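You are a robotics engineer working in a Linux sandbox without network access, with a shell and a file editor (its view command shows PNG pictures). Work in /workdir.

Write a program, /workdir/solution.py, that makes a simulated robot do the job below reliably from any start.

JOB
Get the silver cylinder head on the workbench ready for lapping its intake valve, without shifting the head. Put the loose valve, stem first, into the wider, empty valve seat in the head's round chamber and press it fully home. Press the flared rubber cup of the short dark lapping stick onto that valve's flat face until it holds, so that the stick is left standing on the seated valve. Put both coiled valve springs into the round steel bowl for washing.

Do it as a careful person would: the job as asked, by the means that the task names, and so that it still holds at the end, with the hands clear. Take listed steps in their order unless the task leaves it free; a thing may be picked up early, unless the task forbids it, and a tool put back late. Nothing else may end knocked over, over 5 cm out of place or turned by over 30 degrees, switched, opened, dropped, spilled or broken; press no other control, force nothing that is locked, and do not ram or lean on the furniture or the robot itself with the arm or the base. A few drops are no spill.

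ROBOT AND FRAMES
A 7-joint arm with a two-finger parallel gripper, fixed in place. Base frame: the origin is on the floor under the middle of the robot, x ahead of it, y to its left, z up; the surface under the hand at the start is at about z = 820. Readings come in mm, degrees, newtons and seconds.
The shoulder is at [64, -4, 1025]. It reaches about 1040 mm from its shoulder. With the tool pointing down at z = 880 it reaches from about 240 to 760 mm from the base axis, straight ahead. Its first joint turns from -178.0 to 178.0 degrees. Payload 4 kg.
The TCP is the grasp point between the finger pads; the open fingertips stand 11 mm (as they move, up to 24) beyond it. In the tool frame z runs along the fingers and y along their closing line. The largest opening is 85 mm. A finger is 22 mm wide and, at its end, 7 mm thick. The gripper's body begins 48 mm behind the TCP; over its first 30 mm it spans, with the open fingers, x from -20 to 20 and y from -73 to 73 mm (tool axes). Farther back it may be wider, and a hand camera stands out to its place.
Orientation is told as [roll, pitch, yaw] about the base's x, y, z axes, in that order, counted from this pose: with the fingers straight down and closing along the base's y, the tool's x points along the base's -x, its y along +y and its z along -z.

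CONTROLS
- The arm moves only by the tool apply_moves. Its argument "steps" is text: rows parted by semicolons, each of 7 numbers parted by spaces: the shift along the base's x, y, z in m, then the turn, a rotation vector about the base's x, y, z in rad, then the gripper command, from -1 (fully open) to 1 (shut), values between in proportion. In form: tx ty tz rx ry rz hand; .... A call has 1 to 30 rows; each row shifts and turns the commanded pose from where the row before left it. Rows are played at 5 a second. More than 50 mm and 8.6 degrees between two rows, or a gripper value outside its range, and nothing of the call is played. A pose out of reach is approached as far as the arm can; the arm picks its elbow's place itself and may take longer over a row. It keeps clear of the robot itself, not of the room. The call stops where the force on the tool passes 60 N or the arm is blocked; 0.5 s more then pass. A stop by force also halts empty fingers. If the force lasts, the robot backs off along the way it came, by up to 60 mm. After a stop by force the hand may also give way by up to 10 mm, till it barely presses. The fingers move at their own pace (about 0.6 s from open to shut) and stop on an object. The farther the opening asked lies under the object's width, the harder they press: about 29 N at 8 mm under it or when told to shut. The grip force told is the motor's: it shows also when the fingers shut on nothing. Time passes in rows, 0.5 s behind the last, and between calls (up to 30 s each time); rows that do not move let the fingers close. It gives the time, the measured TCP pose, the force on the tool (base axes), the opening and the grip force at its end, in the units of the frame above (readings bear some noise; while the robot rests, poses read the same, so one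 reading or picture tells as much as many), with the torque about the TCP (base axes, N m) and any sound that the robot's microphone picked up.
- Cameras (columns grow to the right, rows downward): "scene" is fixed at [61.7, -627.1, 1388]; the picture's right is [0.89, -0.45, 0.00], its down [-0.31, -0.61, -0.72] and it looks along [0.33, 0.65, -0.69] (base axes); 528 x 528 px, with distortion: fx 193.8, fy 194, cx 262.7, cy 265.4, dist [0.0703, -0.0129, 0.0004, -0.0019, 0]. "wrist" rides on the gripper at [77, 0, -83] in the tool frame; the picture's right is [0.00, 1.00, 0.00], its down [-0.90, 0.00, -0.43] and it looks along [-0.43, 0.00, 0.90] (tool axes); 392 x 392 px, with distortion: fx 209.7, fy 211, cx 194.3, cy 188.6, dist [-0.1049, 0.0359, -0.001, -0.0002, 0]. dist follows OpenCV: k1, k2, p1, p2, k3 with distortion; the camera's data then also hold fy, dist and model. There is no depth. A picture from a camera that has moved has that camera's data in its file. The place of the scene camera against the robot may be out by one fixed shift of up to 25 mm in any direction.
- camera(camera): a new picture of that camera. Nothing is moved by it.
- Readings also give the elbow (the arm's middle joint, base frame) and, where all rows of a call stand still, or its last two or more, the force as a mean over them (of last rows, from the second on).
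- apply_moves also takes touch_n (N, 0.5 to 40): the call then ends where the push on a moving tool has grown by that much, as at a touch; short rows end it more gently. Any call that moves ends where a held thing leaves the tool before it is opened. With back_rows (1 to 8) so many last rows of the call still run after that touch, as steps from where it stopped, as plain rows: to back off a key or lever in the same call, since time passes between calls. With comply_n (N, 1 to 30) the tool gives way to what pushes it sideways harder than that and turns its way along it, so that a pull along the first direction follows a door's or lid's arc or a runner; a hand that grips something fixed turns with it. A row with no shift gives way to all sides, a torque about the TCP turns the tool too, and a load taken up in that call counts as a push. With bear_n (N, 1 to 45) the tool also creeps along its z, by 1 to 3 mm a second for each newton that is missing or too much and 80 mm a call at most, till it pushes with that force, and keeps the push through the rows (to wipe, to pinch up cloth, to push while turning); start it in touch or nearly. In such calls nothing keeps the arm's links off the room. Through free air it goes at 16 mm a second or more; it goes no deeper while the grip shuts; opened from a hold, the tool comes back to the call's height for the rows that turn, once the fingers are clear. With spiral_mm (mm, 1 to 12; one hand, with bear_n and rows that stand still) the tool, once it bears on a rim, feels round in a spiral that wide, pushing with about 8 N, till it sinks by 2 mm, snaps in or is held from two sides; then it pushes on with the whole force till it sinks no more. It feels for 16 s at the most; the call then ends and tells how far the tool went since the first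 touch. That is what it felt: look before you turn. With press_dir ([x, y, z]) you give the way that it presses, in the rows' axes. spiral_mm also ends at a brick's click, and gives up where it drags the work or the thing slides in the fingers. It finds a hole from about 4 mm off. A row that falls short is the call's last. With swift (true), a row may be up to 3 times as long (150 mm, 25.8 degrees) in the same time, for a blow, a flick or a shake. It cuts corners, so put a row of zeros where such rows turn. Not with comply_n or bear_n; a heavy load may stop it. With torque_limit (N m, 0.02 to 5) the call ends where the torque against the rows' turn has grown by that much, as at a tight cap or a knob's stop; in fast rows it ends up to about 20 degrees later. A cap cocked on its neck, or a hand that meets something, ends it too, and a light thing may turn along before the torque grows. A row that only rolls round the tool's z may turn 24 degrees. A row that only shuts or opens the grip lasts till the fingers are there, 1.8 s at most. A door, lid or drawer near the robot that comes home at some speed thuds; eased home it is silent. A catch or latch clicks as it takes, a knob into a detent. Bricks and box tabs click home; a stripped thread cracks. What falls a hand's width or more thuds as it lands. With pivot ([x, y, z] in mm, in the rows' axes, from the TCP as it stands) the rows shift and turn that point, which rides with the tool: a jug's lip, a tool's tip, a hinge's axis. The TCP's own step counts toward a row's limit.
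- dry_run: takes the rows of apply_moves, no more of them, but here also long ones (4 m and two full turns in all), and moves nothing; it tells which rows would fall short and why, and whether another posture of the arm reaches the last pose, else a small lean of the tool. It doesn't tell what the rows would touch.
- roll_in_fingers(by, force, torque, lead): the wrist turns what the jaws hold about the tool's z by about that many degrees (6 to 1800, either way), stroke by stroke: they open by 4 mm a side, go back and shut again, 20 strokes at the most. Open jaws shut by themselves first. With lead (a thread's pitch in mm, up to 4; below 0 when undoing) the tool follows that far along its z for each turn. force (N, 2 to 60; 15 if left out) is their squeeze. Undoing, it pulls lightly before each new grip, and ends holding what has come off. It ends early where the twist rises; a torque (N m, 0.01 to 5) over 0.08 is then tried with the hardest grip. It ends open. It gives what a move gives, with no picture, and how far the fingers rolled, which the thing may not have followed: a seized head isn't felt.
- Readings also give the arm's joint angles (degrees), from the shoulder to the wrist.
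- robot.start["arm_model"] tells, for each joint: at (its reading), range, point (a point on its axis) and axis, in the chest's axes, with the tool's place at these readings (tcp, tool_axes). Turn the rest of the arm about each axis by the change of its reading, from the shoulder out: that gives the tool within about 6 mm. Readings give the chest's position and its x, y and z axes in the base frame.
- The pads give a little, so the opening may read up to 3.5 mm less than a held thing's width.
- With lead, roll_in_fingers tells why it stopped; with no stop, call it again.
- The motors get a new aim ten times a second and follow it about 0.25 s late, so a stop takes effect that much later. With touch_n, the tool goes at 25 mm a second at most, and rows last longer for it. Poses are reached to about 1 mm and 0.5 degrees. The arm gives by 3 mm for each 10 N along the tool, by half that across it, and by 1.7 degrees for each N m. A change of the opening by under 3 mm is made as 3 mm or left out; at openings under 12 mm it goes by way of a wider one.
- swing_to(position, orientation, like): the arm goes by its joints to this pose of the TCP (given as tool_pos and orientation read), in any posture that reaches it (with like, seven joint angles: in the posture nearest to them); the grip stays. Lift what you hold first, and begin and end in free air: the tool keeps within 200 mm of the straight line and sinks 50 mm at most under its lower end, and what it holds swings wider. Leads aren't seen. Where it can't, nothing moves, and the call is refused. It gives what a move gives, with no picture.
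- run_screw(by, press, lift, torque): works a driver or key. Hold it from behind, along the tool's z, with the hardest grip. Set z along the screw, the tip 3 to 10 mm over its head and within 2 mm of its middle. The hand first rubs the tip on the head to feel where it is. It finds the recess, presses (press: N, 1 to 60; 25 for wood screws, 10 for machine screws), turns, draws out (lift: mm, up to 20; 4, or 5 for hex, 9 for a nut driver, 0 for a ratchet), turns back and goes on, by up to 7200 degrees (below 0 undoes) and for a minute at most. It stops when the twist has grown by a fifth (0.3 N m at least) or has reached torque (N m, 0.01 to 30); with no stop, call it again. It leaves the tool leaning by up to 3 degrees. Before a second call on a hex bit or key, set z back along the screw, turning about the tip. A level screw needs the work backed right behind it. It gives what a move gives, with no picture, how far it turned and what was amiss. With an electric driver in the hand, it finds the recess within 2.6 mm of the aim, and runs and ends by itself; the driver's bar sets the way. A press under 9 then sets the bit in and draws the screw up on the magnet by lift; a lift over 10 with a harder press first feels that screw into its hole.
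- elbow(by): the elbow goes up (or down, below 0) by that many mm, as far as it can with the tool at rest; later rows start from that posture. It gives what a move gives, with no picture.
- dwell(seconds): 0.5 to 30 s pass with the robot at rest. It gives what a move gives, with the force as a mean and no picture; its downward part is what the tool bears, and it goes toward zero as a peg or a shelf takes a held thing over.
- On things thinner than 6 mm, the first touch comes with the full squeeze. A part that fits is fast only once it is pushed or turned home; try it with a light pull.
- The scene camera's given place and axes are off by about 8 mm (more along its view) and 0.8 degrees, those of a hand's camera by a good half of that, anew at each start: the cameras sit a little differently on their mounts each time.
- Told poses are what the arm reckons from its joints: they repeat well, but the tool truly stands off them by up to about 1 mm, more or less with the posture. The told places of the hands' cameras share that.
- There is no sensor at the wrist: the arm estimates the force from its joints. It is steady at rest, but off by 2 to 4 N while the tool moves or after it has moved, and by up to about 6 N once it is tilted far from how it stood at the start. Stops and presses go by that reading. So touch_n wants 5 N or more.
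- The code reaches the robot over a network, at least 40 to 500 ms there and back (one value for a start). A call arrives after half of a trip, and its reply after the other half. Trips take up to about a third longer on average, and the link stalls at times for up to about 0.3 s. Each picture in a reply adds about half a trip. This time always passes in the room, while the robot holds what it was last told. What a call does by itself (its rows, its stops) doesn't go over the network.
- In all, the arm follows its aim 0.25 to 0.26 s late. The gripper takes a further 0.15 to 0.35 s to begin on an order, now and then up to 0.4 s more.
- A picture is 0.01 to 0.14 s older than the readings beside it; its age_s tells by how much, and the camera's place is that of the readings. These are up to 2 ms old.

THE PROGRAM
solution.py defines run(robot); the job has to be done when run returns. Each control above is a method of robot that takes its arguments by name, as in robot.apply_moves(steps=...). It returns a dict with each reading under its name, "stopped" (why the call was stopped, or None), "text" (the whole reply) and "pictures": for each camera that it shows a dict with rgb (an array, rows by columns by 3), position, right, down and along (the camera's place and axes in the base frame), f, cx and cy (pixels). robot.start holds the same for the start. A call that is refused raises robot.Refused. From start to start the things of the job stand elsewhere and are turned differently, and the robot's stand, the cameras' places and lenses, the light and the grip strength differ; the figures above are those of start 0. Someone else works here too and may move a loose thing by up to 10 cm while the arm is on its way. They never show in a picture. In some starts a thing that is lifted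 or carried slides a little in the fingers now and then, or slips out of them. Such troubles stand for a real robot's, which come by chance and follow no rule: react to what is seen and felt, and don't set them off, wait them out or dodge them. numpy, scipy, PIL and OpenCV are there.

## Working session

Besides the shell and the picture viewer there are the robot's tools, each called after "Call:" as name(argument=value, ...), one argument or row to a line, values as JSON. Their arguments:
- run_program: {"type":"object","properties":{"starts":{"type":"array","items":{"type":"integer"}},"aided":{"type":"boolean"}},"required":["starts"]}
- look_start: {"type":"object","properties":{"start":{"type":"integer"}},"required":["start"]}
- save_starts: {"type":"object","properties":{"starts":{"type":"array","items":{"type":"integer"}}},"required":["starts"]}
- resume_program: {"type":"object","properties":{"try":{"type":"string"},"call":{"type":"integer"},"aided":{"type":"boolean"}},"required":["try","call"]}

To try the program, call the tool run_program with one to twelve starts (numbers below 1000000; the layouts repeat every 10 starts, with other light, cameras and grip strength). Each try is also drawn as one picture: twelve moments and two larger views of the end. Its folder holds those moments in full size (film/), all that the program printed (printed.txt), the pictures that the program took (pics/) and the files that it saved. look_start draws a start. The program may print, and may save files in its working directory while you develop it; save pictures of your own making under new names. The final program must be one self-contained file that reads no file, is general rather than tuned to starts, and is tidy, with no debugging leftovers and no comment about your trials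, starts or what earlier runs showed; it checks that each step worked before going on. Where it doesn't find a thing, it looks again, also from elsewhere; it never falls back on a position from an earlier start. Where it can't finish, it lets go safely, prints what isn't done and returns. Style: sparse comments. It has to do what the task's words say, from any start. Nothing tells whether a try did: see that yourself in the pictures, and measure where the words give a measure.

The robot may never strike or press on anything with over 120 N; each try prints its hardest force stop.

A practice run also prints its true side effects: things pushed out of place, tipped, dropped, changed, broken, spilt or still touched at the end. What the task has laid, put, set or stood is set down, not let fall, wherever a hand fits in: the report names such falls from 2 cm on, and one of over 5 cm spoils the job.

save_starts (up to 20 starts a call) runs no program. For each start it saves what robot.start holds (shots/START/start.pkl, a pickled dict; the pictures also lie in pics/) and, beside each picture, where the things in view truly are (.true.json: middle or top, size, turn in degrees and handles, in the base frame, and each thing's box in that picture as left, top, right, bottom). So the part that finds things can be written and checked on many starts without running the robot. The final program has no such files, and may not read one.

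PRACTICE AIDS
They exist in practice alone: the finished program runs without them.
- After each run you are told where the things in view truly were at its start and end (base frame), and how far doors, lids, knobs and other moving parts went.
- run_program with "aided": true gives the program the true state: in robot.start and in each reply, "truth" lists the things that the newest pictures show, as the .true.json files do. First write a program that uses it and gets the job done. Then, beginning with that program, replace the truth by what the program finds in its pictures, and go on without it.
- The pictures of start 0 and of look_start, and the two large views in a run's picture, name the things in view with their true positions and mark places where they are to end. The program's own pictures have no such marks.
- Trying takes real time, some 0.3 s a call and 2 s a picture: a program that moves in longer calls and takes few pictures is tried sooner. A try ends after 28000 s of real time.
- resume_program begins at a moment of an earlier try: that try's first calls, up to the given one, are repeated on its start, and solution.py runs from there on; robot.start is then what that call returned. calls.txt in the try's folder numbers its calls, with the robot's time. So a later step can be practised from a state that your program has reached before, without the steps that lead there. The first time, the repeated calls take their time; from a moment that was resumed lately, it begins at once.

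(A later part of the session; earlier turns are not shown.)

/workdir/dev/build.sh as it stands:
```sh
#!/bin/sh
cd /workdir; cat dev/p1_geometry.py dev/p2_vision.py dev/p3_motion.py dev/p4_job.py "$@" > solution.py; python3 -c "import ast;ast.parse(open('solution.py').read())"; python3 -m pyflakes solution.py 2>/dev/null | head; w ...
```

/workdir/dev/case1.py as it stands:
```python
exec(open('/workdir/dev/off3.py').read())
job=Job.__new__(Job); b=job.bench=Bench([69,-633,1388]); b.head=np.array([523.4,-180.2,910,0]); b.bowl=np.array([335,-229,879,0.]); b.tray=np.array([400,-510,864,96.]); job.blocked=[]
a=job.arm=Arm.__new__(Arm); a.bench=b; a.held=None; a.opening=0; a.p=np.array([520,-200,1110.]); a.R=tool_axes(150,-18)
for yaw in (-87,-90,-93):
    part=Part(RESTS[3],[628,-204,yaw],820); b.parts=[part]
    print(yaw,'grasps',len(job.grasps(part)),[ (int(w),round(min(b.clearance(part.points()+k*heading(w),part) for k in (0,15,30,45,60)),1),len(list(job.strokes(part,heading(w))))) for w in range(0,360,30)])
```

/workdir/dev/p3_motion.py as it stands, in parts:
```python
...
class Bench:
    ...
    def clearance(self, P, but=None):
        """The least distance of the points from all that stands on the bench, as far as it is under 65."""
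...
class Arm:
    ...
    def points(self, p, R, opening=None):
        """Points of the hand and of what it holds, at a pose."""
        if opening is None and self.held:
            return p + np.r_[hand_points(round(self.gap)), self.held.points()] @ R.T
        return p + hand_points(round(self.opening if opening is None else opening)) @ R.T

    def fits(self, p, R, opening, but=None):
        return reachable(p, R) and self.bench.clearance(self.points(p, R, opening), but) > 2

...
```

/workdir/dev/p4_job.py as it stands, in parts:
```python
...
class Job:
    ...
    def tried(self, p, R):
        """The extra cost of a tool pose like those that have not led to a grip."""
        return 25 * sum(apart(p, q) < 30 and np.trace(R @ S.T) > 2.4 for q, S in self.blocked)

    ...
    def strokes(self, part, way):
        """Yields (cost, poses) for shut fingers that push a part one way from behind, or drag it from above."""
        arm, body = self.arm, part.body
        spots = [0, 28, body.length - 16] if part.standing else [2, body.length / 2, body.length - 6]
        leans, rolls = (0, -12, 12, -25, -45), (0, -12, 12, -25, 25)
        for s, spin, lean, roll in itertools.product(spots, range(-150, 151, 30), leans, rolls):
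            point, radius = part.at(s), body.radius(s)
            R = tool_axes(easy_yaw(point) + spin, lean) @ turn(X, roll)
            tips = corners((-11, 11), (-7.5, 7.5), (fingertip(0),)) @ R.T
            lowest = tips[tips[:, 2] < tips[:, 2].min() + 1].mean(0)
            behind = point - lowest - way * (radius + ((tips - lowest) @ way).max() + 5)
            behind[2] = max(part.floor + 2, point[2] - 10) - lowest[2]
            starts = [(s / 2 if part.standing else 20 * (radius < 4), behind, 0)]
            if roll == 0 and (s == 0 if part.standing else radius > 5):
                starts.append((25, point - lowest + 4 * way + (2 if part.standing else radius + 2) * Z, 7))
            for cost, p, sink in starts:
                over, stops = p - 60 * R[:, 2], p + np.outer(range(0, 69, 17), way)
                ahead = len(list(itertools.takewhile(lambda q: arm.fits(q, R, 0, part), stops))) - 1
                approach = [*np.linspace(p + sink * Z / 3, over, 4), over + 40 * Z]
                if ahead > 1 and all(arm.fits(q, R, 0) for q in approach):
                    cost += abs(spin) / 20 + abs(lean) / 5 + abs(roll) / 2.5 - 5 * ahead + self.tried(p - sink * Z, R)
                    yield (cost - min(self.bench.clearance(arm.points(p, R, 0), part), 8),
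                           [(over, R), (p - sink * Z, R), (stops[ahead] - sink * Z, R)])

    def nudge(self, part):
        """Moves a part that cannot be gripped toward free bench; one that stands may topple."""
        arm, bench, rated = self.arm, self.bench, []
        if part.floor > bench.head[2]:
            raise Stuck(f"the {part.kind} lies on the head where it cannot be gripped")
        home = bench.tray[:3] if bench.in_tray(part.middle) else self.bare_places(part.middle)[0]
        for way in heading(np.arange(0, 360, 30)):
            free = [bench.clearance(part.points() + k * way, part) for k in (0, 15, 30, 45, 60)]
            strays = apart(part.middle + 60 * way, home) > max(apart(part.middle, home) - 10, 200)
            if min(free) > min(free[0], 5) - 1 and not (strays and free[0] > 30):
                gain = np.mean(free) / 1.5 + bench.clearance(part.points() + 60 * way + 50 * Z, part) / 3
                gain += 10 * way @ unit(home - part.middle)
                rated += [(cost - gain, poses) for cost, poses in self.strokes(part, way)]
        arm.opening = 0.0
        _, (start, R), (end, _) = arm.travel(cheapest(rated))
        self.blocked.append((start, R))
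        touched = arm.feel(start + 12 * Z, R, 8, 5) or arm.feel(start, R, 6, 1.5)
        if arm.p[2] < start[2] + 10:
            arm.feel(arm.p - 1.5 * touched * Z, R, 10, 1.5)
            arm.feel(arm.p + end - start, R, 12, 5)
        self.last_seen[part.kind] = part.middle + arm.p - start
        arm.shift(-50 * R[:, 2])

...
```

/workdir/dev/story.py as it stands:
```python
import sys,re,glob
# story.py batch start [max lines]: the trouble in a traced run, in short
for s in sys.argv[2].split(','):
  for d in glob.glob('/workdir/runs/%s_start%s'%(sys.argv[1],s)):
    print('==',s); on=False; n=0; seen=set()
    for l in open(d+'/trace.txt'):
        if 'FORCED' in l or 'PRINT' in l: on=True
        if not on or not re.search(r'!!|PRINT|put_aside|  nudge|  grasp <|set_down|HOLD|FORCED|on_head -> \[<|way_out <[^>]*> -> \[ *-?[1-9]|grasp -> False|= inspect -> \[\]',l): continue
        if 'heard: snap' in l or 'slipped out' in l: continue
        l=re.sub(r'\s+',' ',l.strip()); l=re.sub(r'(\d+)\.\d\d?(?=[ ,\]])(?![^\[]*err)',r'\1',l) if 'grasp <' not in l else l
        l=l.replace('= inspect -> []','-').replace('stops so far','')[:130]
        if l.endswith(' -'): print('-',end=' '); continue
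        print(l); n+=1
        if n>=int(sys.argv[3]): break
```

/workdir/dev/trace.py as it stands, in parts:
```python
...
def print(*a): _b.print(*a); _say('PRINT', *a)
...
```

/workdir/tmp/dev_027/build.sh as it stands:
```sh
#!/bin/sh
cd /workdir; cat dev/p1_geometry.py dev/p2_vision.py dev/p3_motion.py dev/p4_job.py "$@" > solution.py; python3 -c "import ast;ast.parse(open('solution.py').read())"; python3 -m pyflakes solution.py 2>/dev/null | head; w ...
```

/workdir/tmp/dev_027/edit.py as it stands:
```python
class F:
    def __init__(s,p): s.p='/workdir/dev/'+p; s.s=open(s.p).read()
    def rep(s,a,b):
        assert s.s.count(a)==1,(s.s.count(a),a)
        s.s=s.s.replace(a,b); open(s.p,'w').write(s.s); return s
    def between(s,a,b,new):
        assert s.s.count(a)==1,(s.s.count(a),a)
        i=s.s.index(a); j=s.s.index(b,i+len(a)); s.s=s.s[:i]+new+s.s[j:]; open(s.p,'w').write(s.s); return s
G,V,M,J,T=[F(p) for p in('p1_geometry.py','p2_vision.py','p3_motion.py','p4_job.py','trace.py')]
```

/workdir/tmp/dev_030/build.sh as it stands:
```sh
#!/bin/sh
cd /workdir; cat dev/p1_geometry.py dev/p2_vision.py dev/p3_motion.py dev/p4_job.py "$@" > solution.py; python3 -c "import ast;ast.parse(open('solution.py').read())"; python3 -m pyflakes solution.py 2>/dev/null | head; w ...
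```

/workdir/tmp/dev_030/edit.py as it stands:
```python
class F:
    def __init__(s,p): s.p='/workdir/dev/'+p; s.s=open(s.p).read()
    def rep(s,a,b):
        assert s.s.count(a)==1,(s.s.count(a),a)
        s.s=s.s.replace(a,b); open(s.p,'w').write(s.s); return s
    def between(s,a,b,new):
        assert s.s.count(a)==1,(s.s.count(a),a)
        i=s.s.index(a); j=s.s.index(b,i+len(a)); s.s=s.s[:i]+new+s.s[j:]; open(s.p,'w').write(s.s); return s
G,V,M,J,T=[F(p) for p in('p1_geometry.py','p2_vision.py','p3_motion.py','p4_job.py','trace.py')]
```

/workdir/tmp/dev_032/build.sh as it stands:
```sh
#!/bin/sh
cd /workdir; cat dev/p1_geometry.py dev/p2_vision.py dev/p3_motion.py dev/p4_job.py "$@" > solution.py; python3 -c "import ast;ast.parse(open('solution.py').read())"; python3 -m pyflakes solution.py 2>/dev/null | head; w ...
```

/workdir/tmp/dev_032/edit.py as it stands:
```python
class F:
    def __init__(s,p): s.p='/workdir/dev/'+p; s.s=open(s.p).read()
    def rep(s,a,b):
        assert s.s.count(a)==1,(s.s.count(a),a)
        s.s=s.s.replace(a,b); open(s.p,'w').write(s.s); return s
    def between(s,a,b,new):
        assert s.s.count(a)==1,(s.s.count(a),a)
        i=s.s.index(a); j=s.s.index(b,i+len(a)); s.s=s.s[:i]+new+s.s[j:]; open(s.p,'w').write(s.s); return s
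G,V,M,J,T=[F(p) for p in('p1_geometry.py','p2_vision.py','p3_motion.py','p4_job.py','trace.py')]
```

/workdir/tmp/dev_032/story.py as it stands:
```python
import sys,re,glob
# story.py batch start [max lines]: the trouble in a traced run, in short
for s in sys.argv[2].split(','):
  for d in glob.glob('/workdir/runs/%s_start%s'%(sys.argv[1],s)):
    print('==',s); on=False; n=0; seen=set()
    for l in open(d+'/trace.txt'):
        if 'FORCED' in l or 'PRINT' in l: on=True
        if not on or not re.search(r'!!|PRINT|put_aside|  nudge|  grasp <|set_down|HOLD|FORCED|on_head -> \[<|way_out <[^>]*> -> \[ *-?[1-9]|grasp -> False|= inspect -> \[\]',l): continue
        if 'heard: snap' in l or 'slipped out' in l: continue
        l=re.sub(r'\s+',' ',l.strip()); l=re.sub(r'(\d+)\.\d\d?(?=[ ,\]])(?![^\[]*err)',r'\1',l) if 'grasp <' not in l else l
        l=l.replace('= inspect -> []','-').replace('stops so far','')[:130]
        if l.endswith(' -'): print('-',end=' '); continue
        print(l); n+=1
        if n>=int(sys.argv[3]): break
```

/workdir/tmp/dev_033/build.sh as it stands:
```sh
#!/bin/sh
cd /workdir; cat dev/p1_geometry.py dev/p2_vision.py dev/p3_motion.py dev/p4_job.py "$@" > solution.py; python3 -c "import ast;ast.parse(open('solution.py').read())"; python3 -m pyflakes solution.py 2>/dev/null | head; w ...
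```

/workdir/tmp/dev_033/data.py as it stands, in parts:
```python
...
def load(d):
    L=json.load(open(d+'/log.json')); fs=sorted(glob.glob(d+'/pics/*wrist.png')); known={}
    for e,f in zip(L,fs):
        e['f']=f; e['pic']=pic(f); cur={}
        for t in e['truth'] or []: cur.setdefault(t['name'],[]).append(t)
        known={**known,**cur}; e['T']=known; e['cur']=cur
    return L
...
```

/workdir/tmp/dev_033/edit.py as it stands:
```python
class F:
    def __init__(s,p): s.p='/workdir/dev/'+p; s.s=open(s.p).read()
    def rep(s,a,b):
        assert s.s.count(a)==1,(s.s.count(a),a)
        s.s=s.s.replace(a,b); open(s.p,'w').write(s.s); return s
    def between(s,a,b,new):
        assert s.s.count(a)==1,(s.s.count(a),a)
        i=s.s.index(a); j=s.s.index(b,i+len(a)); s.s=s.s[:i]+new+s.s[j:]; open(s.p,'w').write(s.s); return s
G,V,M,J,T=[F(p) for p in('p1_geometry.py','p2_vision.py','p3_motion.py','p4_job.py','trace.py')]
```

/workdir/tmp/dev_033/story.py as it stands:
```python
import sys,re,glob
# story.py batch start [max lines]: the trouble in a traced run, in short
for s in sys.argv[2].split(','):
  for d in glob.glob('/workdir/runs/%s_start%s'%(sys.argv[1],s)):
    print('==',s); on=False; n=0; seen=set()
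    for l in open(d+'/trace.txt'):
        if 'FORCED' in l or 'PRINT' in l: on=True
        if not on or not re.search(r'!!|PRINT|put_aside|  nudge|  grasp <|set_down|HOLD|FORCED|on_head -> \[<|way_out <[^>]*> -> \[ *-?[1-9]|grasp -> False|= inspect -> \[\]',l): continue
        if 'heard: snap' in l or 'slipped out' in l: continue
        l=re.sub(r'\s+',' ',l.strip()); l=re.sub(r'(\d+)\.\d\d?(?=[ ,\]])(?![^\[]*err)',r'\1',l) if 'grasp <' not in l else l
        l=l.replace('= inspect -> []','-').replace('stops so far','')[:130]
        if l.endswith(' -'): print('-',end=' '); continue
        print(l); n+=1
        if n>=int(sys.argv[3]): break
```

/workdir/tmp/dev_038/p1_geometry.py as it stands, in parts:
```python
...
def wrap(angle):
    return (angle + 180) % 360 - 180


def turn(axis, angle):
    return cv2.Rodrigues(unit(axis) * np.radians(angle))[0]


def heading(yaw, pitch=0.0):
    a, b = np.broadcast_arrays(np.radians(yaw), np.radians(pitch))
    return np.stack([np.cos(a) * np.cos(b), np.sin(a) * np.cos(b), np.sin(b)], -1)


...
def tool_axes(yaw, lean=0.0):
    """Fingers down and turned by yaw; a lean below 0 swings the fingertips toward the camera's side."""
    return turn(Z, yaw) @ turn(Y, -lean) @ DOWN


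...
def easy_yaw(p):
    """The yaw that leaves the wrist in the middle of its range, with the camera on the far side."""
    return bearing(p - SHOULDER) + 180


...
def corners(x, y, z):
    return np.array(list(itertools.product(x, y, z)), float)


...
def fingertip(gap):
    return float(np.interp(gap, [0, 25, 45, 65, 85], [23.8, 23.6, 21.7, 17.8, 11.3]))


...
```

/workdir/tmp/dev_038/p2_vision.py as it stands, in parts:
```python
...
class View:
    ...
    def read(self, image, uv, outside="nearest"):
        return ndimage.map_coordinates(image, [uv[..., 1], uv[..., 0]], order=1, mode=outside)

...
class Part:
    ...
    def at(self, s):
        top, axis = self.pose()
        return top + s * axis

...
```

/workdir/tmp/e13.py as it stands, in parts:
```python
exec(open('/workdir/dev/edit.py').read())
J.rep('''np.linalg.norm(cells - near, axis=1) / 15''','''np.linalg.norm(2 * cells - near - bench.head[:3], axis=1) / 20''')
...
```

```bash
cd /workdir; time python3 dev/cover2.py 12 "stick head L,valve head L,spring head L" ; python3 - <<'EOF'
exec(open('/workdir/dev/edit.py').read())
J.between("        leans, rolls = (0, -12, 12","    def nudge(self, part):",'''        spins = wrap(self.bench.head[3] + np.arange(0, 360, 30) - easy_yaw(part.middle))
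        for s, spin, lean, roll in itertools.product(spots, spins[np.abs(spins) < 140], (0, -25, -45), (0, -25, 25)):
            point, radius = part.at(s), body.radius(s)
            R = tool_axes(easy_yaw(part.middle) + spin, lean) @ turn(X, roll)
            tips = corners((-11, 11), (-7.5, 7.5), (fingertip(0),)) @ R.T
            lowest = tips[tips[:, 2] < tips[:, 2].min() + 1].mean(0)
            behind = point - lowest - way * (radius + ((tips - lowest) @ way).max() + 5)
            behind[2] = max(part.floor + 2, point[2] - 10) - lowest[2]
            starts = [(s / 2 if part.standing else 20 * (radius < 4), behind, 0)]
            if roll == 0 and (s == 0 if part.standing else radius > 5):
                starts.append((25, point - lowest + 4 * way + (2 if part.standing else radius + 2) * Z, 7))
            if roll == lean == 0:
                starts += [(cost + 6, p + aside * R[:, 0], sink) for cost, p, sink in starts for aside in (-7, 7)]
            for cost, p, sink in starts:
                over, stops = p - 60 * R[:, 2], p + np.outer(range(0, 69, 17), way)
                ahead = len(list(itertools.takewhile(lambda q: arm.fits(q, R, 0, part), stops))) - 1
                approach = [*np.linspace(p + sink * Z / 3, over, 4), over + 40 * Z]
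                if ahead > 1 and all(arm.fits(q, R, 0) for q in approach):
                    cost += abs(spin) / 20 - lean / 5 + abs(roll) / 2.5 - 5 * ahead + self.tried(p - sink * Z, R)
                    yield (cost - min(self.bench.clearance(arm.points(p, R, 0), part), 8),
                           [(over, R), (p - sink * Z, R), (stops[ahead] - sink * Z, R)])

''')
J.rep("        for way in heading(np.arange(0, 360, 30)):\n            free","        for way in heading(bench.head[3] + np.arange(0, 360, 30)):\n            free")
EOF
time python3 dev/case1.py; time python3 dev/cover2.py 12 "stick head L,valve head L,spring head L"
```

```text
stick head L {'g': 16, 'n': 8, '-': 0}
valve head L {'g': 14, 'n': 8, '-': 2}
spring head L {'g': 17, 'n': 7, '-': 0}
-87 grasps 0 [(0, 11.5, 0), (30, 11.5, 0), (60, 11.5, 0), (90, 9.7, 3), (120, -20.0, 0), (150, -36.9, 0), (180, -47.9, 0), (210, -32.4, 0), (240, -10.4, 0), (270, 11.5, 1), (300, 11.5, 0), (330, 11.5, 0)]
-90 grasps 0 [(0, 9.9, 0), (30, 9.9, 0), (60, 9.9, 0), (90, 7.9, 2), (120, -21.8, 0), (150, -37.0, 0), (180, -46.5, 0), (210, -32.3, 0), (240, -10.4, 0), (270, 9.9, 3), (300, 9.9, 0), (330, 9.9, 0)]
-93 grasps 0 [(0, 8.2, 0), (30, 8.2, 0), (60, 8.2, 0), (90, 6.2, 2), (120, -23.5, 0), (150, -37.5, 0), (180, -45.3, 0), (210, -32.4, 0), (240, -10.4, 0), (270, 8.2, 3), (300, 8.2, 0), (330, 8.2, 0)]
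stick head L {'g': 16, 'n': 8, '-': 0}
valve head L {'g': 14, 'n': 9, '-': 1}
spring head L {'g': 17, 'n': 7, '-': 0}
real	3m10.799s
user	6m5.131s
sys	0m0.297s

real	0m24.342s
user	0m24.370s
sys	0m0.128s

real	1m48.884s
user	3m31.575s
sys	0m0.176s
```

```bash
cd /workdir; cat dev/near.py; cat dev/force.py
```

```text
# ======== development: parts left beside the head on purpose, to practise the recovery
_S['limit'] = 130
_lu = Job.line_up
def _lu2(self, spot):
    arm, b = self.arm, self.bench
    if 'rng' not in _S: _S['rng'] = np.random.default_rng(int(self.robot.start['pictures']['wrist']['rgb'].astype(np.int64).sum()) + 1); _S['todo'] = dict(valve=1, stick=1)
    kind, rng = arm.held.part.kind, _S['rng']
    if not _S['todo'].get(kind): return _lu(self, spot)
    _S['todo'][kind] -= 1
    opts = []
    while len(opts) < 12:
        a = bearing(arm.held.part.middle - b.head[:3]) + rng.normal(0, 45)
        c = b.head[:3] + heading(a) * rng.uniform(70, 150); c[2] = b.z + 10
        if not 15 < b.outside_head(c[None])[0] < 45: continue
        R = tool_axes(easy_yaw(c) + rng.uniform(-100, 100), rng.uniform(-45, 0)); top, axis = arm.held.pose()
        for h in range(5, 80, 10):
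            p = c - R @ (top + 33 * axis); p[2] += b.z + h - arm.points(p, R)[:, 2].min()
            if all(b.clearance(arm.points(p + k * Z, R, g)) > 6 for k in (0, 20, 40, 60) for g in (None, 40)): opts.append([(p, R)]); break
    arm.travel(opts); arm.held = None; arm.grip(40); _say('FORCED DROP', kind, arm.p); arm.shift(80 * Z)
    raise Dropped(kind)
Job.line_up = _lu2
Job.wash_springs = lambda self: True


# ======== development: drops made on purpose, to practise the recovery
_DROPS = dict(valve=1, stick=1, spring=1)
_S['limit'] = 150
_play = Arm.play
def _play2(self, rows, **options):
    if 'rng' not in _S: _S['rng'] = np.random.default_rng(int(self.robot.start['pictures']['wrist']['rgb'].astype(np.int64).sum()) + 1); _S['todo'] = dict(_DROPS)
    kind = self.held and self.held.part.kind
    if kind and _S['todo'].get(kind) and not options and np.linalg.norm(np.array(rows)[:, :3], axis=1).sum() > 0.1:
        _S['todo'][kind] -= 1
        n = int(_S['rng'].uniform(0.05, 1) * len(rows))
        hand = [1.0] * n + [0.0] * 3 + [1.0] * 5
        rows = (list(rows[:n]) + [STILL] * 8)
        for i in range(0, len(rows), 30):
            r = self.robot.apply_moves(steps=';'.join(' '.join('%.6f' % v for v in (*a, h)) for a, h in list(zip(rows, hand))[i:i + 30]))
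        _say('FORCED DROP', kind, r['tool_pos'])
        self.take(self.robot.dwell(seconds=1))
        return
    _play(self, rows, **options)
Arm.play = _play2
```

```bash
cd /workdir; python3 - <<'EOF'
import pickle,glob,numpy as np,json
for f in sorted(glob.glob('/workdir/shots/*/start.pkl')):
    s=pickle.load(open(f,'rb')); p=s['pictures']['scene']['position']
    if p[0]>300 and p[2]<1450: print(f,p)
for d in sorted(glob.glob('/workdir/runs/0[34]*')):
    for f in glob.glob(d+'/pics/000_scene.json'):
        p=json.load(open(f))['position']
        if p[0]>300 and p[2]<1450 and p[1]>-550: print(d,p)
EOF
dev/build.sh dev/trace.py; awk 'length>120' dev/p?_*.py
```

```text
/workdir/shots/1/start.pkl [ 411.2 -621.9 1393.8]
/workdir/shots/11/start.pkl [ 411.6 -472.5 1393.1]
/workdir/shots/12/start.pkl [ 408.5 -474.1 1389.7]
/workdir/runs/030_start211 [405.3, -470.3, 1393.7]
/workdir/runs/030_start212 [408.2, -482.8, 1382.4]
/workdir/runs/030_start219 [397.0, -474.1, 1388.4]
/workdir/runs/031_start211 [405.3, -470.3, 1393.7]
/workdir/runs/031_start212 [408.2, -482.8, 1382.4]
/workdir/runs/031_start219 [397.0, -474.1, 1388.4]
/workdir/runs/031_start221 [399.7, -471.6, 1391.2]
/workdir/runs/032_start239 [402.9, -474.4, 1388.0]
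/workdir/runs/032_start241 [408.7, -472.1, 1392.3]
/workdir/runs/033_start252 [411.4, -472.0, 1393.8]
/workdir/runs/033_start259 [408.9, -468.6, 1398.4]
/workdir/runs/034_start271 [413.3, -477.3, 1388.7]
/workdir/runs/035_start289 [401.8, -468.0, 1397.1]
/workdir/runs/036_start291 [400.0, -469.8, 1393.8]
/workdir/runs/037_start301 [403.8, -477.3, 1385.4]
/workdir/runs/037_start302 [410.9, -470.2, 1396.6]
/workdir/runs/038_start319 [399.6, -472.6, 1389.8]
/workdir/runs/039_start4101 [405.2, -474.3, 1388.4]
/workdir/runs/039_start4102 [400.9, -477.8, 1384.8]
/workdir/runs/039_start4109 [405.9, -472.8, 1390.5]
/workdir/runs/040_start77121 [402.6, -474.0, 1388.4]
/workdir/runs/040_start77122 [412.4, -475.2, 1390.3]
/workdir/runs/040_start77124 [397.5, -486.5, 1379.6]
/workdir/runs/040_start77131 [406.1, -475.8, 1387.2]
/workdir/runs/041_start77124 [397.5, -486.5, 1379.6]
1667 solution.py
```

Call:
run_program(
  starts=[77124],
)

```text
start 77124: the program ran to its end; ended at 491 s after 272 calls; force stops 0; side effects: none; picture: runs/042_start77124/film.png
truly, at the start (base frame, mm): intake valve middle [571.0, -353.0, 827.0], turned 105.0 degrees; valve spring middle [390.0, -570.0, 840.0], turned 90.0 degrees; steel wash bowl middle [318.0, -165.0, 850.0], turned 111.0 degrees; valve spring middle [378.0, -535.0, 840.0], turned 130.0 degrees; spring retainer middle [390.0, -450.0, 826.0], turned 90.0 degrees; steel valve tray middle [400.0, -510.0, 842.0], turned 96.0 degrees; spring retainer middle [420.0, -480.0, 826.0], turned 90.0 degrees; exhaust valve middle [523.0, -167.0, 867.0], turned -180.0 degrees; cylinder head middle [534.0, -185.0, 865.0], turned -180.0 degrees; oil can middle [280.0, 100.0, 913.0], turned -110.0 degrees
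truly, at the end (base frame, mm): intake valve middle [523.0, -193.0, 867.0], turned 31.0 degrees; valve spring middle [309.0, -160.0, 842.0], turned -147.0 degrees; steel wash bowl middle [318.0, -165.0, 850.0], turned 111.0 degrees; valve spring middle [336.0, -175.0, 842.0], turned 127.0 degrees; lapping stick middle [523.0, -193.0, 935.0], turned 96.0 degrees; oil can middle [280.0, 100.0, 913.0], turned -110.0 degrees; exhaust valve middle [523.0, -167.0, 867.0], turned -180.0 degrees; cylinder head middle [534.0, -185.0, 865.0], turned -180.0 degrees; spring retainer middle [390.0, -450.0, 826.0], turned 90.0 degrees; wire brush middle [492.0, 59.0, 828.0], turned 70.0 degrees; spring retainer middle [420.0, -480.0, 826.0], turned 90.0 degrees; steel valve tray middle [400.0, -510.0, 842.0], turned 96.0 degrees; tube cap middle [628.0, -59.0, 830.0], turned 115.0 degrees; valve paste tube middle [620.0, -30.0, 829.0], turned 115.0 degrees
truly, parts that move: left workbench drawer slides from 0 (shut) to 320 (open) mm: 0 at the start, 0 to 0 on the way, 0 at the end
All done.
cpu 99 pics 44 elbow 1064.1 roll 163.6
```

```bash
cd /workdir; sed -e 's/+ rng.normal(0, 45)/+ rng.normal(0, 60)/' -e 's/if not 15 < b.outside_head(c\[None\])\[0\] < 45/if not 10 < b.outside_head(c[None])[0] < 25/' -e 's/range(5, 80, 10)/range(5, 110, 10)/' -e 's/dict(valve=1, stick=1)/dict(valve=0, stick=1)/' dev/near.py > dev/near2.py; dev/build.sh dev/trace.py dev/near2.py
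```

```text
1691 solution.py
```

Call:
run_program(
  starts=[340,341,343,344,345,346,347,348],
  aided=true,
)

```text
start 340: the program ran to its end; ended at 377 s after 235 calls; force stops 0; side effects: none; picture: runs/043_start340/film.png
truly, at the start (base frame, mm): intake valve middle [571.0, -403.0, 827.0], turned 105.0 degrees; valve spring middle [390.0, -620.0, 840.0], turned 90.0 degrees; steel wash bowl middle [309.0, -171.0, 850.0], turned -26.0 degrees; valve spring middle [378.0, -585.0, 840.0], turned 130.0 degrees; wire brush middle [492.0, 9.0, 828.0], turned 70.0 degrees; oil can middle [280.0, 50.0, 913.0], turned -110.0 degrees; valve paste tube middle [620.0, -81.0, 829.0], turned 115.0 degrees; exhaust valve middle [523.0, -218.0, 867.0], turned -180.0 degrees; tube cap middle [628.0, -109.0, 830.0], turned 115.0 degrees; cylinder head middle [534.0, -235.0, 865.0], turned 180.0 degrees; funnel middle [300.0, 260.0, 882.0], turned 90.0 degrees; paint brush middle [600.0, 280.0, 827.0], turned 110.0 degrees
truly, at the end (base frame, mm): intake valve middle [523.0, -244.0, 867.0], turned 36.0 degrees; valve spring middle [390.0, -620.0, 840.0], turned 90.0 degrees; steel wash bowl middle [309.0, -171.0, 850.0], turned -26.0 degrees; valve spring middle [378.0, -585.0, 840.0], turned 130.0 degrees; lapping stick middle [523.0, -243.0, 935.0], turned 106.0 degrees; exhaust valve middle [523.0, -218.0, 867.0], turned 180.0 degrees; cylinder head middle [534.0, -235.0, 865.0], turned -180.0 degrees; valve paste tube middle [620.0, -81.0, 829.0], turned 115.0 degrees; wire brush middle [492.0, 9.0, 828.0], turned 70.0 degrees; oil can middle [280.0, 50.0, 913.0], turned -110.0 degrees; spring retainer middle [390.0, -500.0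, 826.0], turned 90.0 degrees; spring retainer middle [420.0, -530.0, 826.0], turned 90.0 degrees; steel valve tray middle [400.0, -560.0, 842.0], turned 96.0 degrees
stand_stick: the stick slipped out of the fingers
All done.
cpu 53 pics 33 elbow 1215.1 roll 165.9

start 341: the program ran to its end; ended at 436 s after 228 calls; force stops 0; side effects: none; picture: runs/043_start341/film.png
truly, at the start (base frame, mm): intake valve middle [688.0, 190.0, 827.0], turned 150.0 degrees; valve spring middle [714.0, -92.0, 840.0], turned 135.0 degrees; steel wash bowl middle [393.0, 21.0, 850.0], turned 74.0 degrees; valve spring middle [681.0, -76.0, 840.0], turned 175.0 degrees; exhaust valve middle [524.0, 287.0, 867.0], turned -135.0 degrees; cylinder head middle [544.0, 282.0, 865.0], turned -135.0 degrees; tube cap middle [521.0, 437.0, 830.0], turned 160.0 degrees; valve paste tube middle [495.0, 452.0, 829.0], turned 160.0 degrees; lapping stick middle [764.0, 297.0, 853.0], turned 135.0 degrees; spring retainer middle [629.0, -7.0, 826.0], turned 135.0 degrees; wire brush middle [341.0, 424.0, 828.0], turned 115.0 degrees; spring retainer middle [672.0, -7.0, 826.0], turned 135.0 degrees; oil can middle [163.0, 304.0, 913.0], turned -65.0 degrees; steel valve tray middle [679.0, -42.0, 842.0], turned 141.0 degrees
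truly, at the end (base frame, mm): intake valve middle [542.0, 269.0, 867.0], turned 79.0 degrees; valve spring middle [714.0, -92.0, 840.0], turned 135.0 degrees; steel wash bowl middle [393.0, 21.0, 850.0], turned 74.0 degrees; valve spring middle [681.0, -76.0, 840.0], turned 175.0 degrees; lapping stick middle [542.0, 268.0, 935.0], turned 72.0 degrees; exhaust valve middle [524.0, 287.0, 867.0], turned -135.0 degrees; cylinder head middle [544.0, 282.0, 865.0], turned -135.0 degrees; tube cap middle [521.0, 437.0, 830.0], turned 160.0 degrees; valve paste tube middle [495.0, 452.0, 829.0], turned 160.0 degrees; wire brush middle [341.0, 424.0, 828.0], turned 115.0 degrees; oil can middle [163.0, 304.0, 913.0], turned -65.0 degrees; spring retainer middle [629.0, -7.0, 826.0], turned 135.0 degrees; spring retainer middle [672.0, -7.0, 826.0], turned 135.0 degrees; steel valve tray middle [679.0, -42.0, 842.0], turned 141.0 degrees
seat_valve: the valve slipped out of the fingers
stand_stick: the stick slipped out of the fingers
All done.
cpu 50 pics 34 elbow 1157.8 roll 131.3

start 343: the program ran to its end; ended at 415 s after 230 calls; force stops 0; side effects: none; picture: runs/043_start343/film.png
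truly, at the start (base frame, mm): intake valve middle [724.0, 225.0, 827.0], turned 150.0 degrees; valve spring middle [750.0, -57.0, 840.0], turned 135.0 degrees; steel wash bowl middle [441.0, 149.0, 850.0], turned -130.0 degrees; valve spring middle [716.0, -40.0, 840.0], turned 175.0 degrees; exhaust valve middle [559.0, 322.0, 867.0], turned -135.0 degrees; cylinder head middle [579.0, 317.0, 865.0], turned -135.0 degrees; spring retainer middle [665.0, 28.0, 826.0], turned 135.0 degrees; spring retainer middle [707.0, 28.0, 826.0], turned 135.0 degrees; steel valve tray middle [714.0, -7.0, 842.0], turned 141.0 degrees; oil can middle [198.0, 340.0, 913.0], turned -65.0 degrees; lapping stick middle [799.0, 332.0, 853.0], turned 135.0 degrees; tube cap middle [556.0, 473.0, 830.0], turned 160.0 degrees
truly, at the end (base frame, mm): intake valve middle [577.0, 304.0, 867.0], turned 80.0 degrees; valve spring middle [750.0, -57.0, 840.0], turned 135.0 degrees; steel wash bowl middle [441.0, 149.0, 850.0], turned -130.0 degrees; valve spring middle [716.0, -40.0, 840.0], turned 175.0 degrees; lapping stick middle [577.0, 303.0, 935.0], turned -161.0 degrees; exhaust valve middle [559.0, 322.0, 867.0], turned -135.0 degrees; cylinder head middle [579.0, 317.0, 865.0], turned -135.0 degrees; tube cap middle [556.0, 473.0, 830.0], turned 160.0 degrees; valve paste tube middle [531.0, 488.0, 829.0], turned 160.0 degrees; wire brush middle [377.0, 460.0, 828.0], turned 115.0 degrees; oil can middle [201.0, 337.0, 913.0], turned -74.0 degrees; spring retainer middle [665.0, 28.0, 826.0], turned 135.0 degrees; spring retainer middle [707.0, 28.0, 826.0], turned 135.0 degrees; steel valve tray middle [714.0, -7.0, 842.0], turned 141.0 degrees
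truly, parts that move: left workbench drawer slides from 0 (shut) to 320 (open) mm: 0 at the start, 0 to 0 on the way, 0 at the end; right workbench drawer slides from 0 (shut) to 320 (open) mm: 0 at the start, 0 to 0 on the way, 0 at the end
stand_stick: the stick slipped out of the fingers
All done.
cpu 51 pics 33 elbow 1111.0 roll 165.2

start 344: the program ran to its end; ended at 475 s after 269 calls; force stops 0; side effects: none; picture: runs/043_start344/film.png
truly, at the start (base frame, mm): intake valve middle [571.0, -353.0, 827.0], turned 105.0 degrees; valve spring middle [390.0, -570.0, 840.0], turned 90.0 degrees; steel wash bowl middle [318.0, -165.0, 850.0], turned 111.0 degrees; valve spring middle [378.0, -535.0, 840.0], turned 130.0 degrees; spring retainer middle [390.0, -450.0, 826.0], turned 90.0 degrees; steel valve tray middle [400.0, -510.0, 842.0], turned 96.0 degrees; spring retainer middle [420.0, -480.0, 826.0], turned 90.0 degrees
truly, at the end (base frame, mm): intake valve middle [523.0, -193.0, 868.0], turned 15.0 degrees; valve spring middle [390.0, -570.0, 840.0], turned 90.0 degrees; steel wash bowl middle [318.0, -165.0, 850.0], turned 111.0 degrees; valve spring middle [378.0, -535.0, 840.0], turned 130.0 degrees; lapping stick middle [523.0, -193.0, 935.0], turned 144.0 degrees; exhaust valve middle [523.0, -167.0, 867.0], turned -180.0 degrees; cylinder head middle [534.0, -185.0, 865.0], turned -180.0 degrees; tube cap middle [628.0, -59.0, 830.0], turned 115.0 degrees; valve paste tube middle [620.0, -30.0, 829.0], turned 115.0 degrees; wire brush middle [492.0, 59.0, 828.0], turned 70.0 degrees; oil can middle [280.0, 100.0, 913.0], turned -110.0 degrees; spring retainer middle [390.0, -450.0, 826.0], turned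 90.0 degrees; spring retainer middle [420.0, -480.0, 826.0], turned 90.0 degrees; steel valve tray middle [400.0, -510.0, 842.0], turned 96.0 degrees
truly, parts that move: left workbench drawer slides from 0 (shut) to 320 (open) mm: 0 at the start, 0 to 0 on the way, 0 at the end
seat_valve: the valve slipped out of the fingers
stand_stick: the stick slipped out of the fingers
All done.
cpu 56 pics 37 elbow 1243.1 roll 166.4

start 345: the program ran to its end; ended at 339 s after 201 calls; force stops 0; side effects: none; picture: runs/043_start345/film.png
truly, at the start (base frame, mm): intake valve middle [571.0, -353.0, 827.0], turned 105.0 degrees; valve spring middle [390.0, -570.0, 840.0], turned 90.0 degrees; steel wash bowl middle [279.0, -233.0, 850.0], turned -128.0 degrees; valve spring middle [378.0, -535.0, 840.0], turned 130.0 degrees; exhaust valve middle [523.0, -167.0, 867.0], turned -180.0 degrees; cylinder head middle [534.0, -185.0, 865.0], turned -180.0 degrees; spring retainer middle [390.0, -450.0, 826.0], turned 90.0 degrees; spring retainer middle [420.0, -480.0, 826.0], turned 90.0 degrees; steel valve tray middle [400.0, -510.0, 842.0], turned 96.0 degrees; lapping stick middle [700.0, -330.0, 853.0], turned 90.0 degrees; oil can middle [280.0, 100.0, 913.0], turned -110.0 degrees; valve paste tube middle [620.0, -30.0, 829.0], turned 115.0 degrees; wire brush middle [492.0, 59.0, 828.0], turned 70.0 degrees
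truly, at the end (base frame, mm): intake valve middle [523.0, -193.0, 867.0], turned 35.0 degrees; valve spring middle [390.0, -570.0, 840.0], turned 90.0 degrees; steel wash bowl middle [279.0, -233.0, 850.0], turned -128.0 degrees; valve spring middle [378.0, -535.0, 840.0], turned 130.0 degrees; lapping stick middle [523.0, -193.0, 935.0], turned 26.0 degrees; exhaust valve middle [523.0, -167.0, 867.0], turned 180.0 degrees; cylinder head middle [534.0, -185.0, 865.0], turned -180.0 degrees; tube cap middle [628.0, -59.0, 830.0], turned 115.0 degrees; valve paste tube middle [620.0, -30.0, 829.0], turned 115.0 degrees; wire brush middle [492.0, 59.0, 828.0], turned 70.0 degrees; oil can middle [280.0, 100.0, 913.0], turned -110.0 degrees; spring retainer middle [390.0, -450.0, 826.0], turned 90.0 degrees; spring retainer middle [420.0, -480.0, 826.0], turned 90.0 degrees; steel valve tray middle [400.0, -510.0, 842.0], turned 96.0 degrees
truly, parts that move: left workbench drawer slides from 0 (shut) to 320 (open) mm: 0 at the start, 0 to 0 on the way, 0 at the end
stand_stick: the stick slipped out of the fingers
All done.
cpu 47 pics 30 elbow 1194.0 roll 167.6

start 346: the program ran to its end; ended at 438 s after 236 calls; force stops 0; side effects: none; picture: runs/043_start346/film.png
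truly, at the start (base frame, mm): intake valve middle [571.0, -353.0, 827.0], turned 105.0 degrees; valve spring middle [390.0, -570.0, 840.0], turned 90.0 degrees; steel wash bowl middle [332.0, -169.0, 850.0], turned -172.0 degrees; valve spring middle [378.0, -535.0, 840.0], turned 130.0 degrees; spring retainer middle [390.0, -450.0, 826.0], turned 90.0 degrees; steel valve tray middle [400.0, -510.0, 842.0], turned 96.0 degrees
truly, at the end (base frame, mm): intake valve middle [523.0, -194.0, 867.0], turned 26.0 degrees; valve spring middle [390.0, -570.0, 840.0], turned 90.0 degrees; steel wash bowl middle [332.0, -169.0, 850.0], turned -172.0 degrees; valve spring middle [378.0, -535.0, 840.0], turned 130.0 degrees; lapping stick middle [523.0, -193.0, 935.0], turned 176.0 degrees; exhaust valve middle [523.0, -167.0, 867.0], turned -180.0 degrees; cylinder head middle [534.0, -185.0, 865.0], turned -180.0 degrees; tube cap middle [628.0, -59.0, 830.0], turned 115.0 degrees; valve paste tube middle [620.0, -30.0, 829.0], turned 115.0 degrees; wire brush middle [492.0, 59.0, 828.0], turned 70.0 degrees; oil can middle [280.0, 100.0, 913.0], turned -110.0 degrees; spring retainer middle [390.0, -450.0, 826.0], turned 90.0 degrees; spring retainer middle [420.0, -480.0, 826.0], turned 90.0 degrees; steel valve tray middle [400.0, -510.0, 842.0], turned 96.0 degrees
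truly, parts that move: left workbench drawer slides from 0 (shut) to 320 (open) mm: 0 at the start, 0 to 0 on the way, 0 at the end
stand_stick: the stick slipped out of the fingers
All done.
cpu 75 pics 34 elbow 1141.0 roll 175.6

start 347: the program ran to its end; ended at 364 s after 205 calls; force stops 0; side effects: none; picture: runs/043_start347/film.png
truly, at the start (base frame, mm): intake valve middle [571.0, -403.0, 827.0], turned 105.0 degrees; valve spring middle [390.0, -620.0, 840.0], turned 90.0 degrees; steel wash bowl middle [284.0, -297.0, 850.0], turned 35.0 degrees; valve spring middle [378.0, -585.0, 840.0], turned 130.0 degrees; spring retainer middle [390.0, -500.0, 826.0], turned 90.0 degrees; exhaust valve middle [523.0, -217.0, 867.0], turned -180.0 degrees; cylinder head middle [534.0, -235.0, 865.0], turned -180.0 degrees
truly, at the end (base frame, mm): intake valve middle [523.0, -244.0, 868.0], turned 23.0 degrees; valve spring middle [390.0, -620.0, 840.0], turned 90.0 degrees; steel wash bowl middle [284.0, -297.0, 850.0], turned 35.0 degrees; valve spring middle [378.0, -585.0, 840.0], turned 130.0 degrees; lapping stick middle [523.0, -243.0, 935.0], turned -107.0 degrees; exhaust valve middle [523.0, -217.0, 867.0], turned -180.0 degrees; cylinder head middle [534.0, -235.0, 865.0], turned -180.0 degrees; valve paste tube middle [620.0, -80.0, 829.0], turned 115.0 degrees; wire brush middle [492.0, 9.0, 828.0], turned 70.0 degrees; oil can middle [280.0, 50.0, 913.0], turned -110.0 degrees; spring retainer middle [390.0, -500.0, 826.0], turned 90.0 degrees; spring retainer middle [420.0, -530.0, 826.0], turned 90.0 degrees; steel valve tray middle [400.0, -560.0, 842.0], turned 96.0 degrees
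stand_stick: the stick slipped out of the fingers
All done.
cpu 46 pics 30 elbow 1187.9 roll 137.6

start 348: the program ran to its end; ended at 377 s after 233 calls; force stops 0; side effects: none; picture: runs/043_start348/film.png
truly, at the start (base frame, mm): intake valve middle [571.0, -353.0, 827.0], turned 105.0 degrees; valve spring middle [390.0, -570.0, 840.0], turned 90.0 degrees; steel wash bowl middle [335.0, -229.0, 850.0], turned -90.0 degrees; valve spring middle [378.0, -535.0, 840.0], turned 130.0 degrees; spring retainer middle [390.0, -450.0, 826.0], turned 90.0 degrees; steel valve tray middle [400.0, -510.0, 842.0], turned 96.0 degrees; spring retainer middle [420.0, -480.0, 826.0], turned 90.0 degrees; exhaust valve middle [523.0, -167.0, 867.0], turned -180.0 degrees
truly, at the end (base frame, mm): intake valve middle [523.0, -193.0, 867.0], turned 35.0 degrees; valve spring middle [390.0, -570.0, 840.0], turned 90.0 degrees; steel wash bowl middle [335.0, -229.0, 850.0], turned -90.0 degrees; valve spring middle [378.0, -535.0, 840.0], turned 130.0 degrees; lapping stick middle [523.0, -193.0, 935.0], turned 25.0 degrees; exhaust valve middle [523.0, -167.0, 867.0], turned 180.0 degrees; cylinder head middle [534.0, -185.0, 865.0], turned -180.0 degrees; tube cap middle [628.0, -59.0, 830.0], turned 115.0 degrees; valve paste tube middle [620.0, -30.0, 829.0], turned 115.0 degrees; wire brush middle [492.0, 59.0, 828.0], turned 70.0 degrees; oil can middle [280.0, 100.0, 913.0], turned -110.0 degrees; spring retainer middle [390.0, -450.0, 826.0], turned 90.0 degrees; spring retainer middle [420.0, -480.0, 826.0], turned 90.0 degrees; steel valve tray middle [400.0, -510.0, 842.0], turned 96.0 degrees
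truly, parts that move: left workbench drawer slides from 0 (shut) to 320 (open) mm: 0 at the start, 0 to 0 on the way, 0 at the end
stand_stick: the stick slipped out of the fingers
All done.
cpu 48 pics 33 elbow 1116.0 roll 147.7
```

```bash
cd /workdir; python3 - <<'EOF'
import json
L=json.load(open('runs/043_start343/log.json'))
for e in L:
    o=[t for t in e['truth'] or [] if t['name']=='oil can']
    print(e['n'],round(e['t']),e['tag'][-40:],[round(v) for v in e['p']],[round(v) for v in e['q']],o and (o[0]['centre'],o[0].get('turn'),o[0].get('size')))
EOF
python3 dev/story.py 043 340,341,343,344,345,346,347,348 14 | cut -c1-150
```

```text
1 12 find_head/sweep [416, 292, 1110] [14, 9, -30, 89, 6, 65, -4] ([198.0, 340.0, 913.0], None, [186.0, 78.0, 186.0])
2 17 find_head/sweep [512, 100, 1110] [-2, 8, -17, 89, 3, 65, -2] ([198.0, 340.0, 913.0], None, [186.0, 78.0, 186.0])
3 22 find_head/sweep [510, -115, 1110] [-18, 8, -3, 89, 0, 65, 0] []
4 27 find_head/sweep [411, -305, 1110] [-33, 8, 10, 89, -2, 65, 2] []
5 36 find_head [517, 284, 1030] [10, 18, -28, 95, 14, 44, -11] ([198.0, 340.0, 913.0], None, [186.0, 78.0, 186.0])
6 40 find_head [508, 278, 960] [26, 16, -6, 122, 32, 2, -32] ([198.0, 340.0, 913.0], None, [186.0, 78.0, 186.0])
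7 46 find_head [534, 347, 980] [56, 42, 21, 62, 6, 78, -89] ([198.0, 340.0, 913.0], None, [186.0, 78.0, 186.0])
8 54 find_head [581, 274, 980] [2, 47, -36, 59, 5, 79, 84] ([198.0, 340.0, 913.0], None, [186.0, 78.0, 186.0])
9 60 find_head [549, 305, 990] [28, 40, -9, 60, 6, 81, -3] ([198.0, 340.0, 913.0], None, [186.0, 78.0, 186.0])
10 65 find_head [517, 202, 1006] [-52, 43, -72, 116, -21, 20, 82] ([198.0, 340.0, 913.0], None, [186.0, 78.0, 186.0])
11 72 find_head [442, 319, 1005] [77, 20, 11, 118, 74, 49, -126] ([198.0, 340.0, 913.0], None, [186.0, 78.0, 186.0])
12 82 seat_valve/seat_is_filled [525, 288, 996] [6, 25, -37, 94, 23, 45, -18] ([198.0, 340.0, 913.0], None, [186.0, 78.0, 186.0])
13 97 seat_valve/fetch/inspect [644, 115, 1045] [-42, 39, -63, 88, 5, 41, 47] []
14 103 seat_valve/fetch/inspect [592, 263, 1046] [49, 24, 7, 90, 44, 50, -83] ([198.0, 340.0, 913.0], None, [186.0, 78.0, 186.0])
15 112 seat_valve/fetch/grasp [686, 210, 899] [2, 41, -25, 86, 27, 31, -14] []
16 132 seat_valve/line_up [598, 257, 1013] [-16, 44, -31, 78, -38, 63, -76] ([198.0, 340.0, 913.0], None, [186.0, 78.0, 186.0])
17 133 seat_valve/line_up [598, 271, 1014] [-15, 45, -31, 77, -38, 62, -77] ([198.0, 340.0, 913.0], None, [186.0, 78.0, 186.0])
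18 135 seat_valve/line_up [598, 286, 1014] [-14, 44, -31, 78, -38, 60, -77] ([198.0, 340.0, 913.0], None, [186.0, 78.0, 186.0])
19 185 seat_valve/seat_is_filled [525, 287, 995] [6, 25, -36, 94, 23, 45, -18] ([198.0, 340.0, 913.0], None, [186.0, 78.0, 186.0])
20 220 stand_stick/fetch/inspect [730, 216, 1045] [-21, 50, -57, 65, 13, 50, 42] []
21 226 stand_stick/fetch/inspect [664, 357, 1045] [43, 38, -3, 67, 44, 57, -74] []
22 241 stand_stick/fetch/grasp [794, 332, 938] [22, 69, -23, 14, 22, 78, -2] []
23 276 stand_stick/fetch/inspect [649, 346, 1045] [24, 57, -20, 16, 9, 101, 50] []
24 282 stand_stick/fetch/inspect [636, 364, 1046] [36, 56, 1, 18, 8, 101, -52] []
25 292 stand_stick/fetch/grasp [670, 430, 898] [29, 66, -18, 24, 9, 81, 37] []
26 334 stand_stick/fetch/inspect [318, 140, 1045] [-53, -4, -33, 126, -46, 73, 120] ([198.0, 340.0, 913.0], None, [186.0, 78.0, 186.0])
27 341 stand_stick/fetch/inspect [326, 276, 1046] [-79, -58, -59, 99, -52, 101, 10] ([198.0, 340.0, 913.0], None, [186.0, 78.0, 186.0])
28 349 stand_stick/fetch/grasp [331, 274, 898] [-69, -72, -66, 131, -77, 74, 38] ([198.0, 340.0, 913.0], None, [186.0, 78.0, 186.0])
29 373 stand_stick/line_up [600, 225, 988] [-165, -54, -135, 80, -88, 108, -46] ([201.0, 337.0, 913.0], None, [186.0, 78.0, 186.0])
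30 375 stand_stick/line_up [599, 237, 987] [-164, -54, -135, 81, -89, 108, -46] ([201.0, 337.0, 913.0], None, [186.0, 78.0, 186.0])
31 377 stand_stick/line_up [599, 252, 986] [-162, -54, -135, 81, -90, 106, -48] ([201.0, 337.0, 913.0], None, [186.0, 78.0, 186.0])
32 407 stand_stick/stick_stands [534, 206, 1005] [-46, 37, -62, 114, -43, 23, 102] ([201.0, 337.0, 913.0], None, [186.0, 78.0, 186.0])
33 415 stand_stick/stick_stands [469, 312, 1006] [96, 25, 43, 118, 67, 34, -119] ([201.0, 337.0, 913.0], None, [186.0, 78.0, 186.0])
== 340
240 FORCED DROP stick [ 572 -283 947]
260.3 grasp <stick/L2 [ 618.1 -324.2 827.8 158. ] 0.29 err[ 1.1 0.8 -0.2]>
280 HOLD s 8 False roll 0.00
282 put_aside
294 set_down [ 383 -342 845] R(133,-0.1) 27.00
313.6 grasp <stick/L2 [ 400.4 -360.2 827.8 -47.3] 0.29 err[ 0.4 0.8 -0.2]>
333 HOLD s 8 True roll 0.00
376 PRINT All done.
376 PRINT cpu 53 pics 33 elbow 1215 roll 165.90
== 341
156.2 grasp <valve/L-8 [693.2 192.3 827.7 28.3] 0.36 err[-0.8 0.3 -0.3]>
177 HOLD s 0 True roll 0.00
293.5 grasp <stick/S [763.6 298. 853.3 0. ] 0.41 err[-0.4 1. 0.3]>
321 HOLD s 10 True roll 0.00
334 FORCED DROP stick [577 231 932]
358.3 grasp <stick/L2 [617.6 199.7 827.6 143.2] 0.34 err[ 0.6 1.7 -0.4]>
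383 HOLD s 8 True roll 0.00
435 PRINT All done.
435 PRINT cpu 50 pics 34 elbow 1157 roll 131.30
== 343
264 FORCED DROP stick [650 359 953]
282.4 grasp <stick/L2 [ 664.5 410.6 827.8 -108.2] 0.30 err[-1.5 1.6 -0.2]>
302 HOLD s 8 False roll 0.00
304 put_aside
318 set_down [340 275 847] R(14,-12.0) 27.40
341.2 grasp <stick/L2 [359.2 280.4 827.8 11.9] 0.30 err[-1.8 2.4 -0.2]>
362 HOLD s 8 True roll 0.00
414 PRINT All done.
414 PRINT cpu 51 pics 33 elbow 1111 roll 165.20
== 344
148.9 grasp <valve/L-8 [ 575.7 -353.7 827.5 -20. ] 0.32 err[-0.3 0.3 -0.5]>
169 HOLD s 0 True roll 0.00
286.3 grasp <stick/S [ 700.2 -329.7 853.1 0. ] 0.41 err[0.2 0.3 0.1]>
310 HOLD s 10 True roll 0.00
322 FORCED DROP stick [ 612 -150 943]
337.8 grasp <stick/L2 [ 647.8 -185.3 827.5 135.2] 0.33 err[ 0.8 -0.3 -0.5]>
371 HOLD s 8 False roll 0.00
374 put_aside
386 set_down [656 115 844] R(-169,0.4) 27.10
405.5 grasp <stick/L2 [679.8 119.7 827.5 11.7] 0.35 err[-1.2 -0.3 0.5]>
423 HOLD s 8 True roll 0.00
474 PRINT All done.
474 PRINT cpu 56 pics 37 elbow 1243 roll 166.40
== 345
254 FORCED DROP stick [ 589 -239 941]
275.0 grasp <stick/L2 [ 572.8 -297.2 827.2 74.6] 0.33 err[ 0.8 -1.2 -0.8]>
294 HOLD s 8 True roll 0.00
339 PRINT All done.
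339 PRINT cpu 47 pics 30 elbow 1194 roll 167.60
== 346
251 FORCED DROP stick [ 492 -255 962]
266.4 grasp <stick/L2 [ 534.4 -265.6 827.8 146.8] 0.38 err[ 1.4 1.4 -0.2]>
277.2 grasp <stick/L2 [ 534.4 -265.6 827.8 146.8] 0.38 err[ 1.4 1.4 -0.2]>
277 nudge <stick/L2 [ 534.4 -265.6 827.8 146.8] 0.38 err[ 1 1 -0]>
316.4 grasp <stick/L2 [ 515.8 -269.7 827.8 128.3] 0.24 err[1.8 1.3 0.8]>
329.0 grasp <stick/L2 [ 515.8 -269.7 827.8 128.3] 0.24 err[1.8 1.3 0.8]>
329 nudge <stick/L2 [ 515.8 -269.7 827.8 128.3] 0.24 err[1 1 0]>
366.9 grasp <stick/L2 [ 454.8 -296.8 827.8 111.7] 0.37 err[ 1.8 0.2 -0.2]>
392 HOLD s 8 True roll 0.00
438 PRINT All done.
438 PRINT cpu 75 pics 34 elbow 1141 roll 175.60
== 347
273 FORCED DROP stick [ 580 -302 942]
290.4 grasp <stick/L2 [ 563.9 -326.5 827.4 72.3] 0.22 err[ 0.9 -0.5 -0.6]>
314 HOLD s 8 True roll 0.00
363 PRINT All done.
363 PRINT cpu 46 pics 30 elbow 1187 roll 137.60
== 348
283 FORCED DROP stick [ 630 -225 943]
299.1 grasp <stick/L2 [ 629.7 -291.4 827.1 89.3] 0.29 err[-0.3 -0.4 -0.9]>
315 HOLD s 8 True roll 0.00
377 PRINT All done.
377 PRINT cpu 48 pics 33 elbow 1116 roll 147.70
```

```bash
cd /workdir; dev/build.sh; mkdir -p tmp/dev_044; cp dev/p?_*.py solution.py tmp/dev_044/; md5sum solution.py; awk 'length>120' solution.py
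```

```text
1564 solution.py
68df8a35afa72f550804fea86ef595a2  solution.py
```

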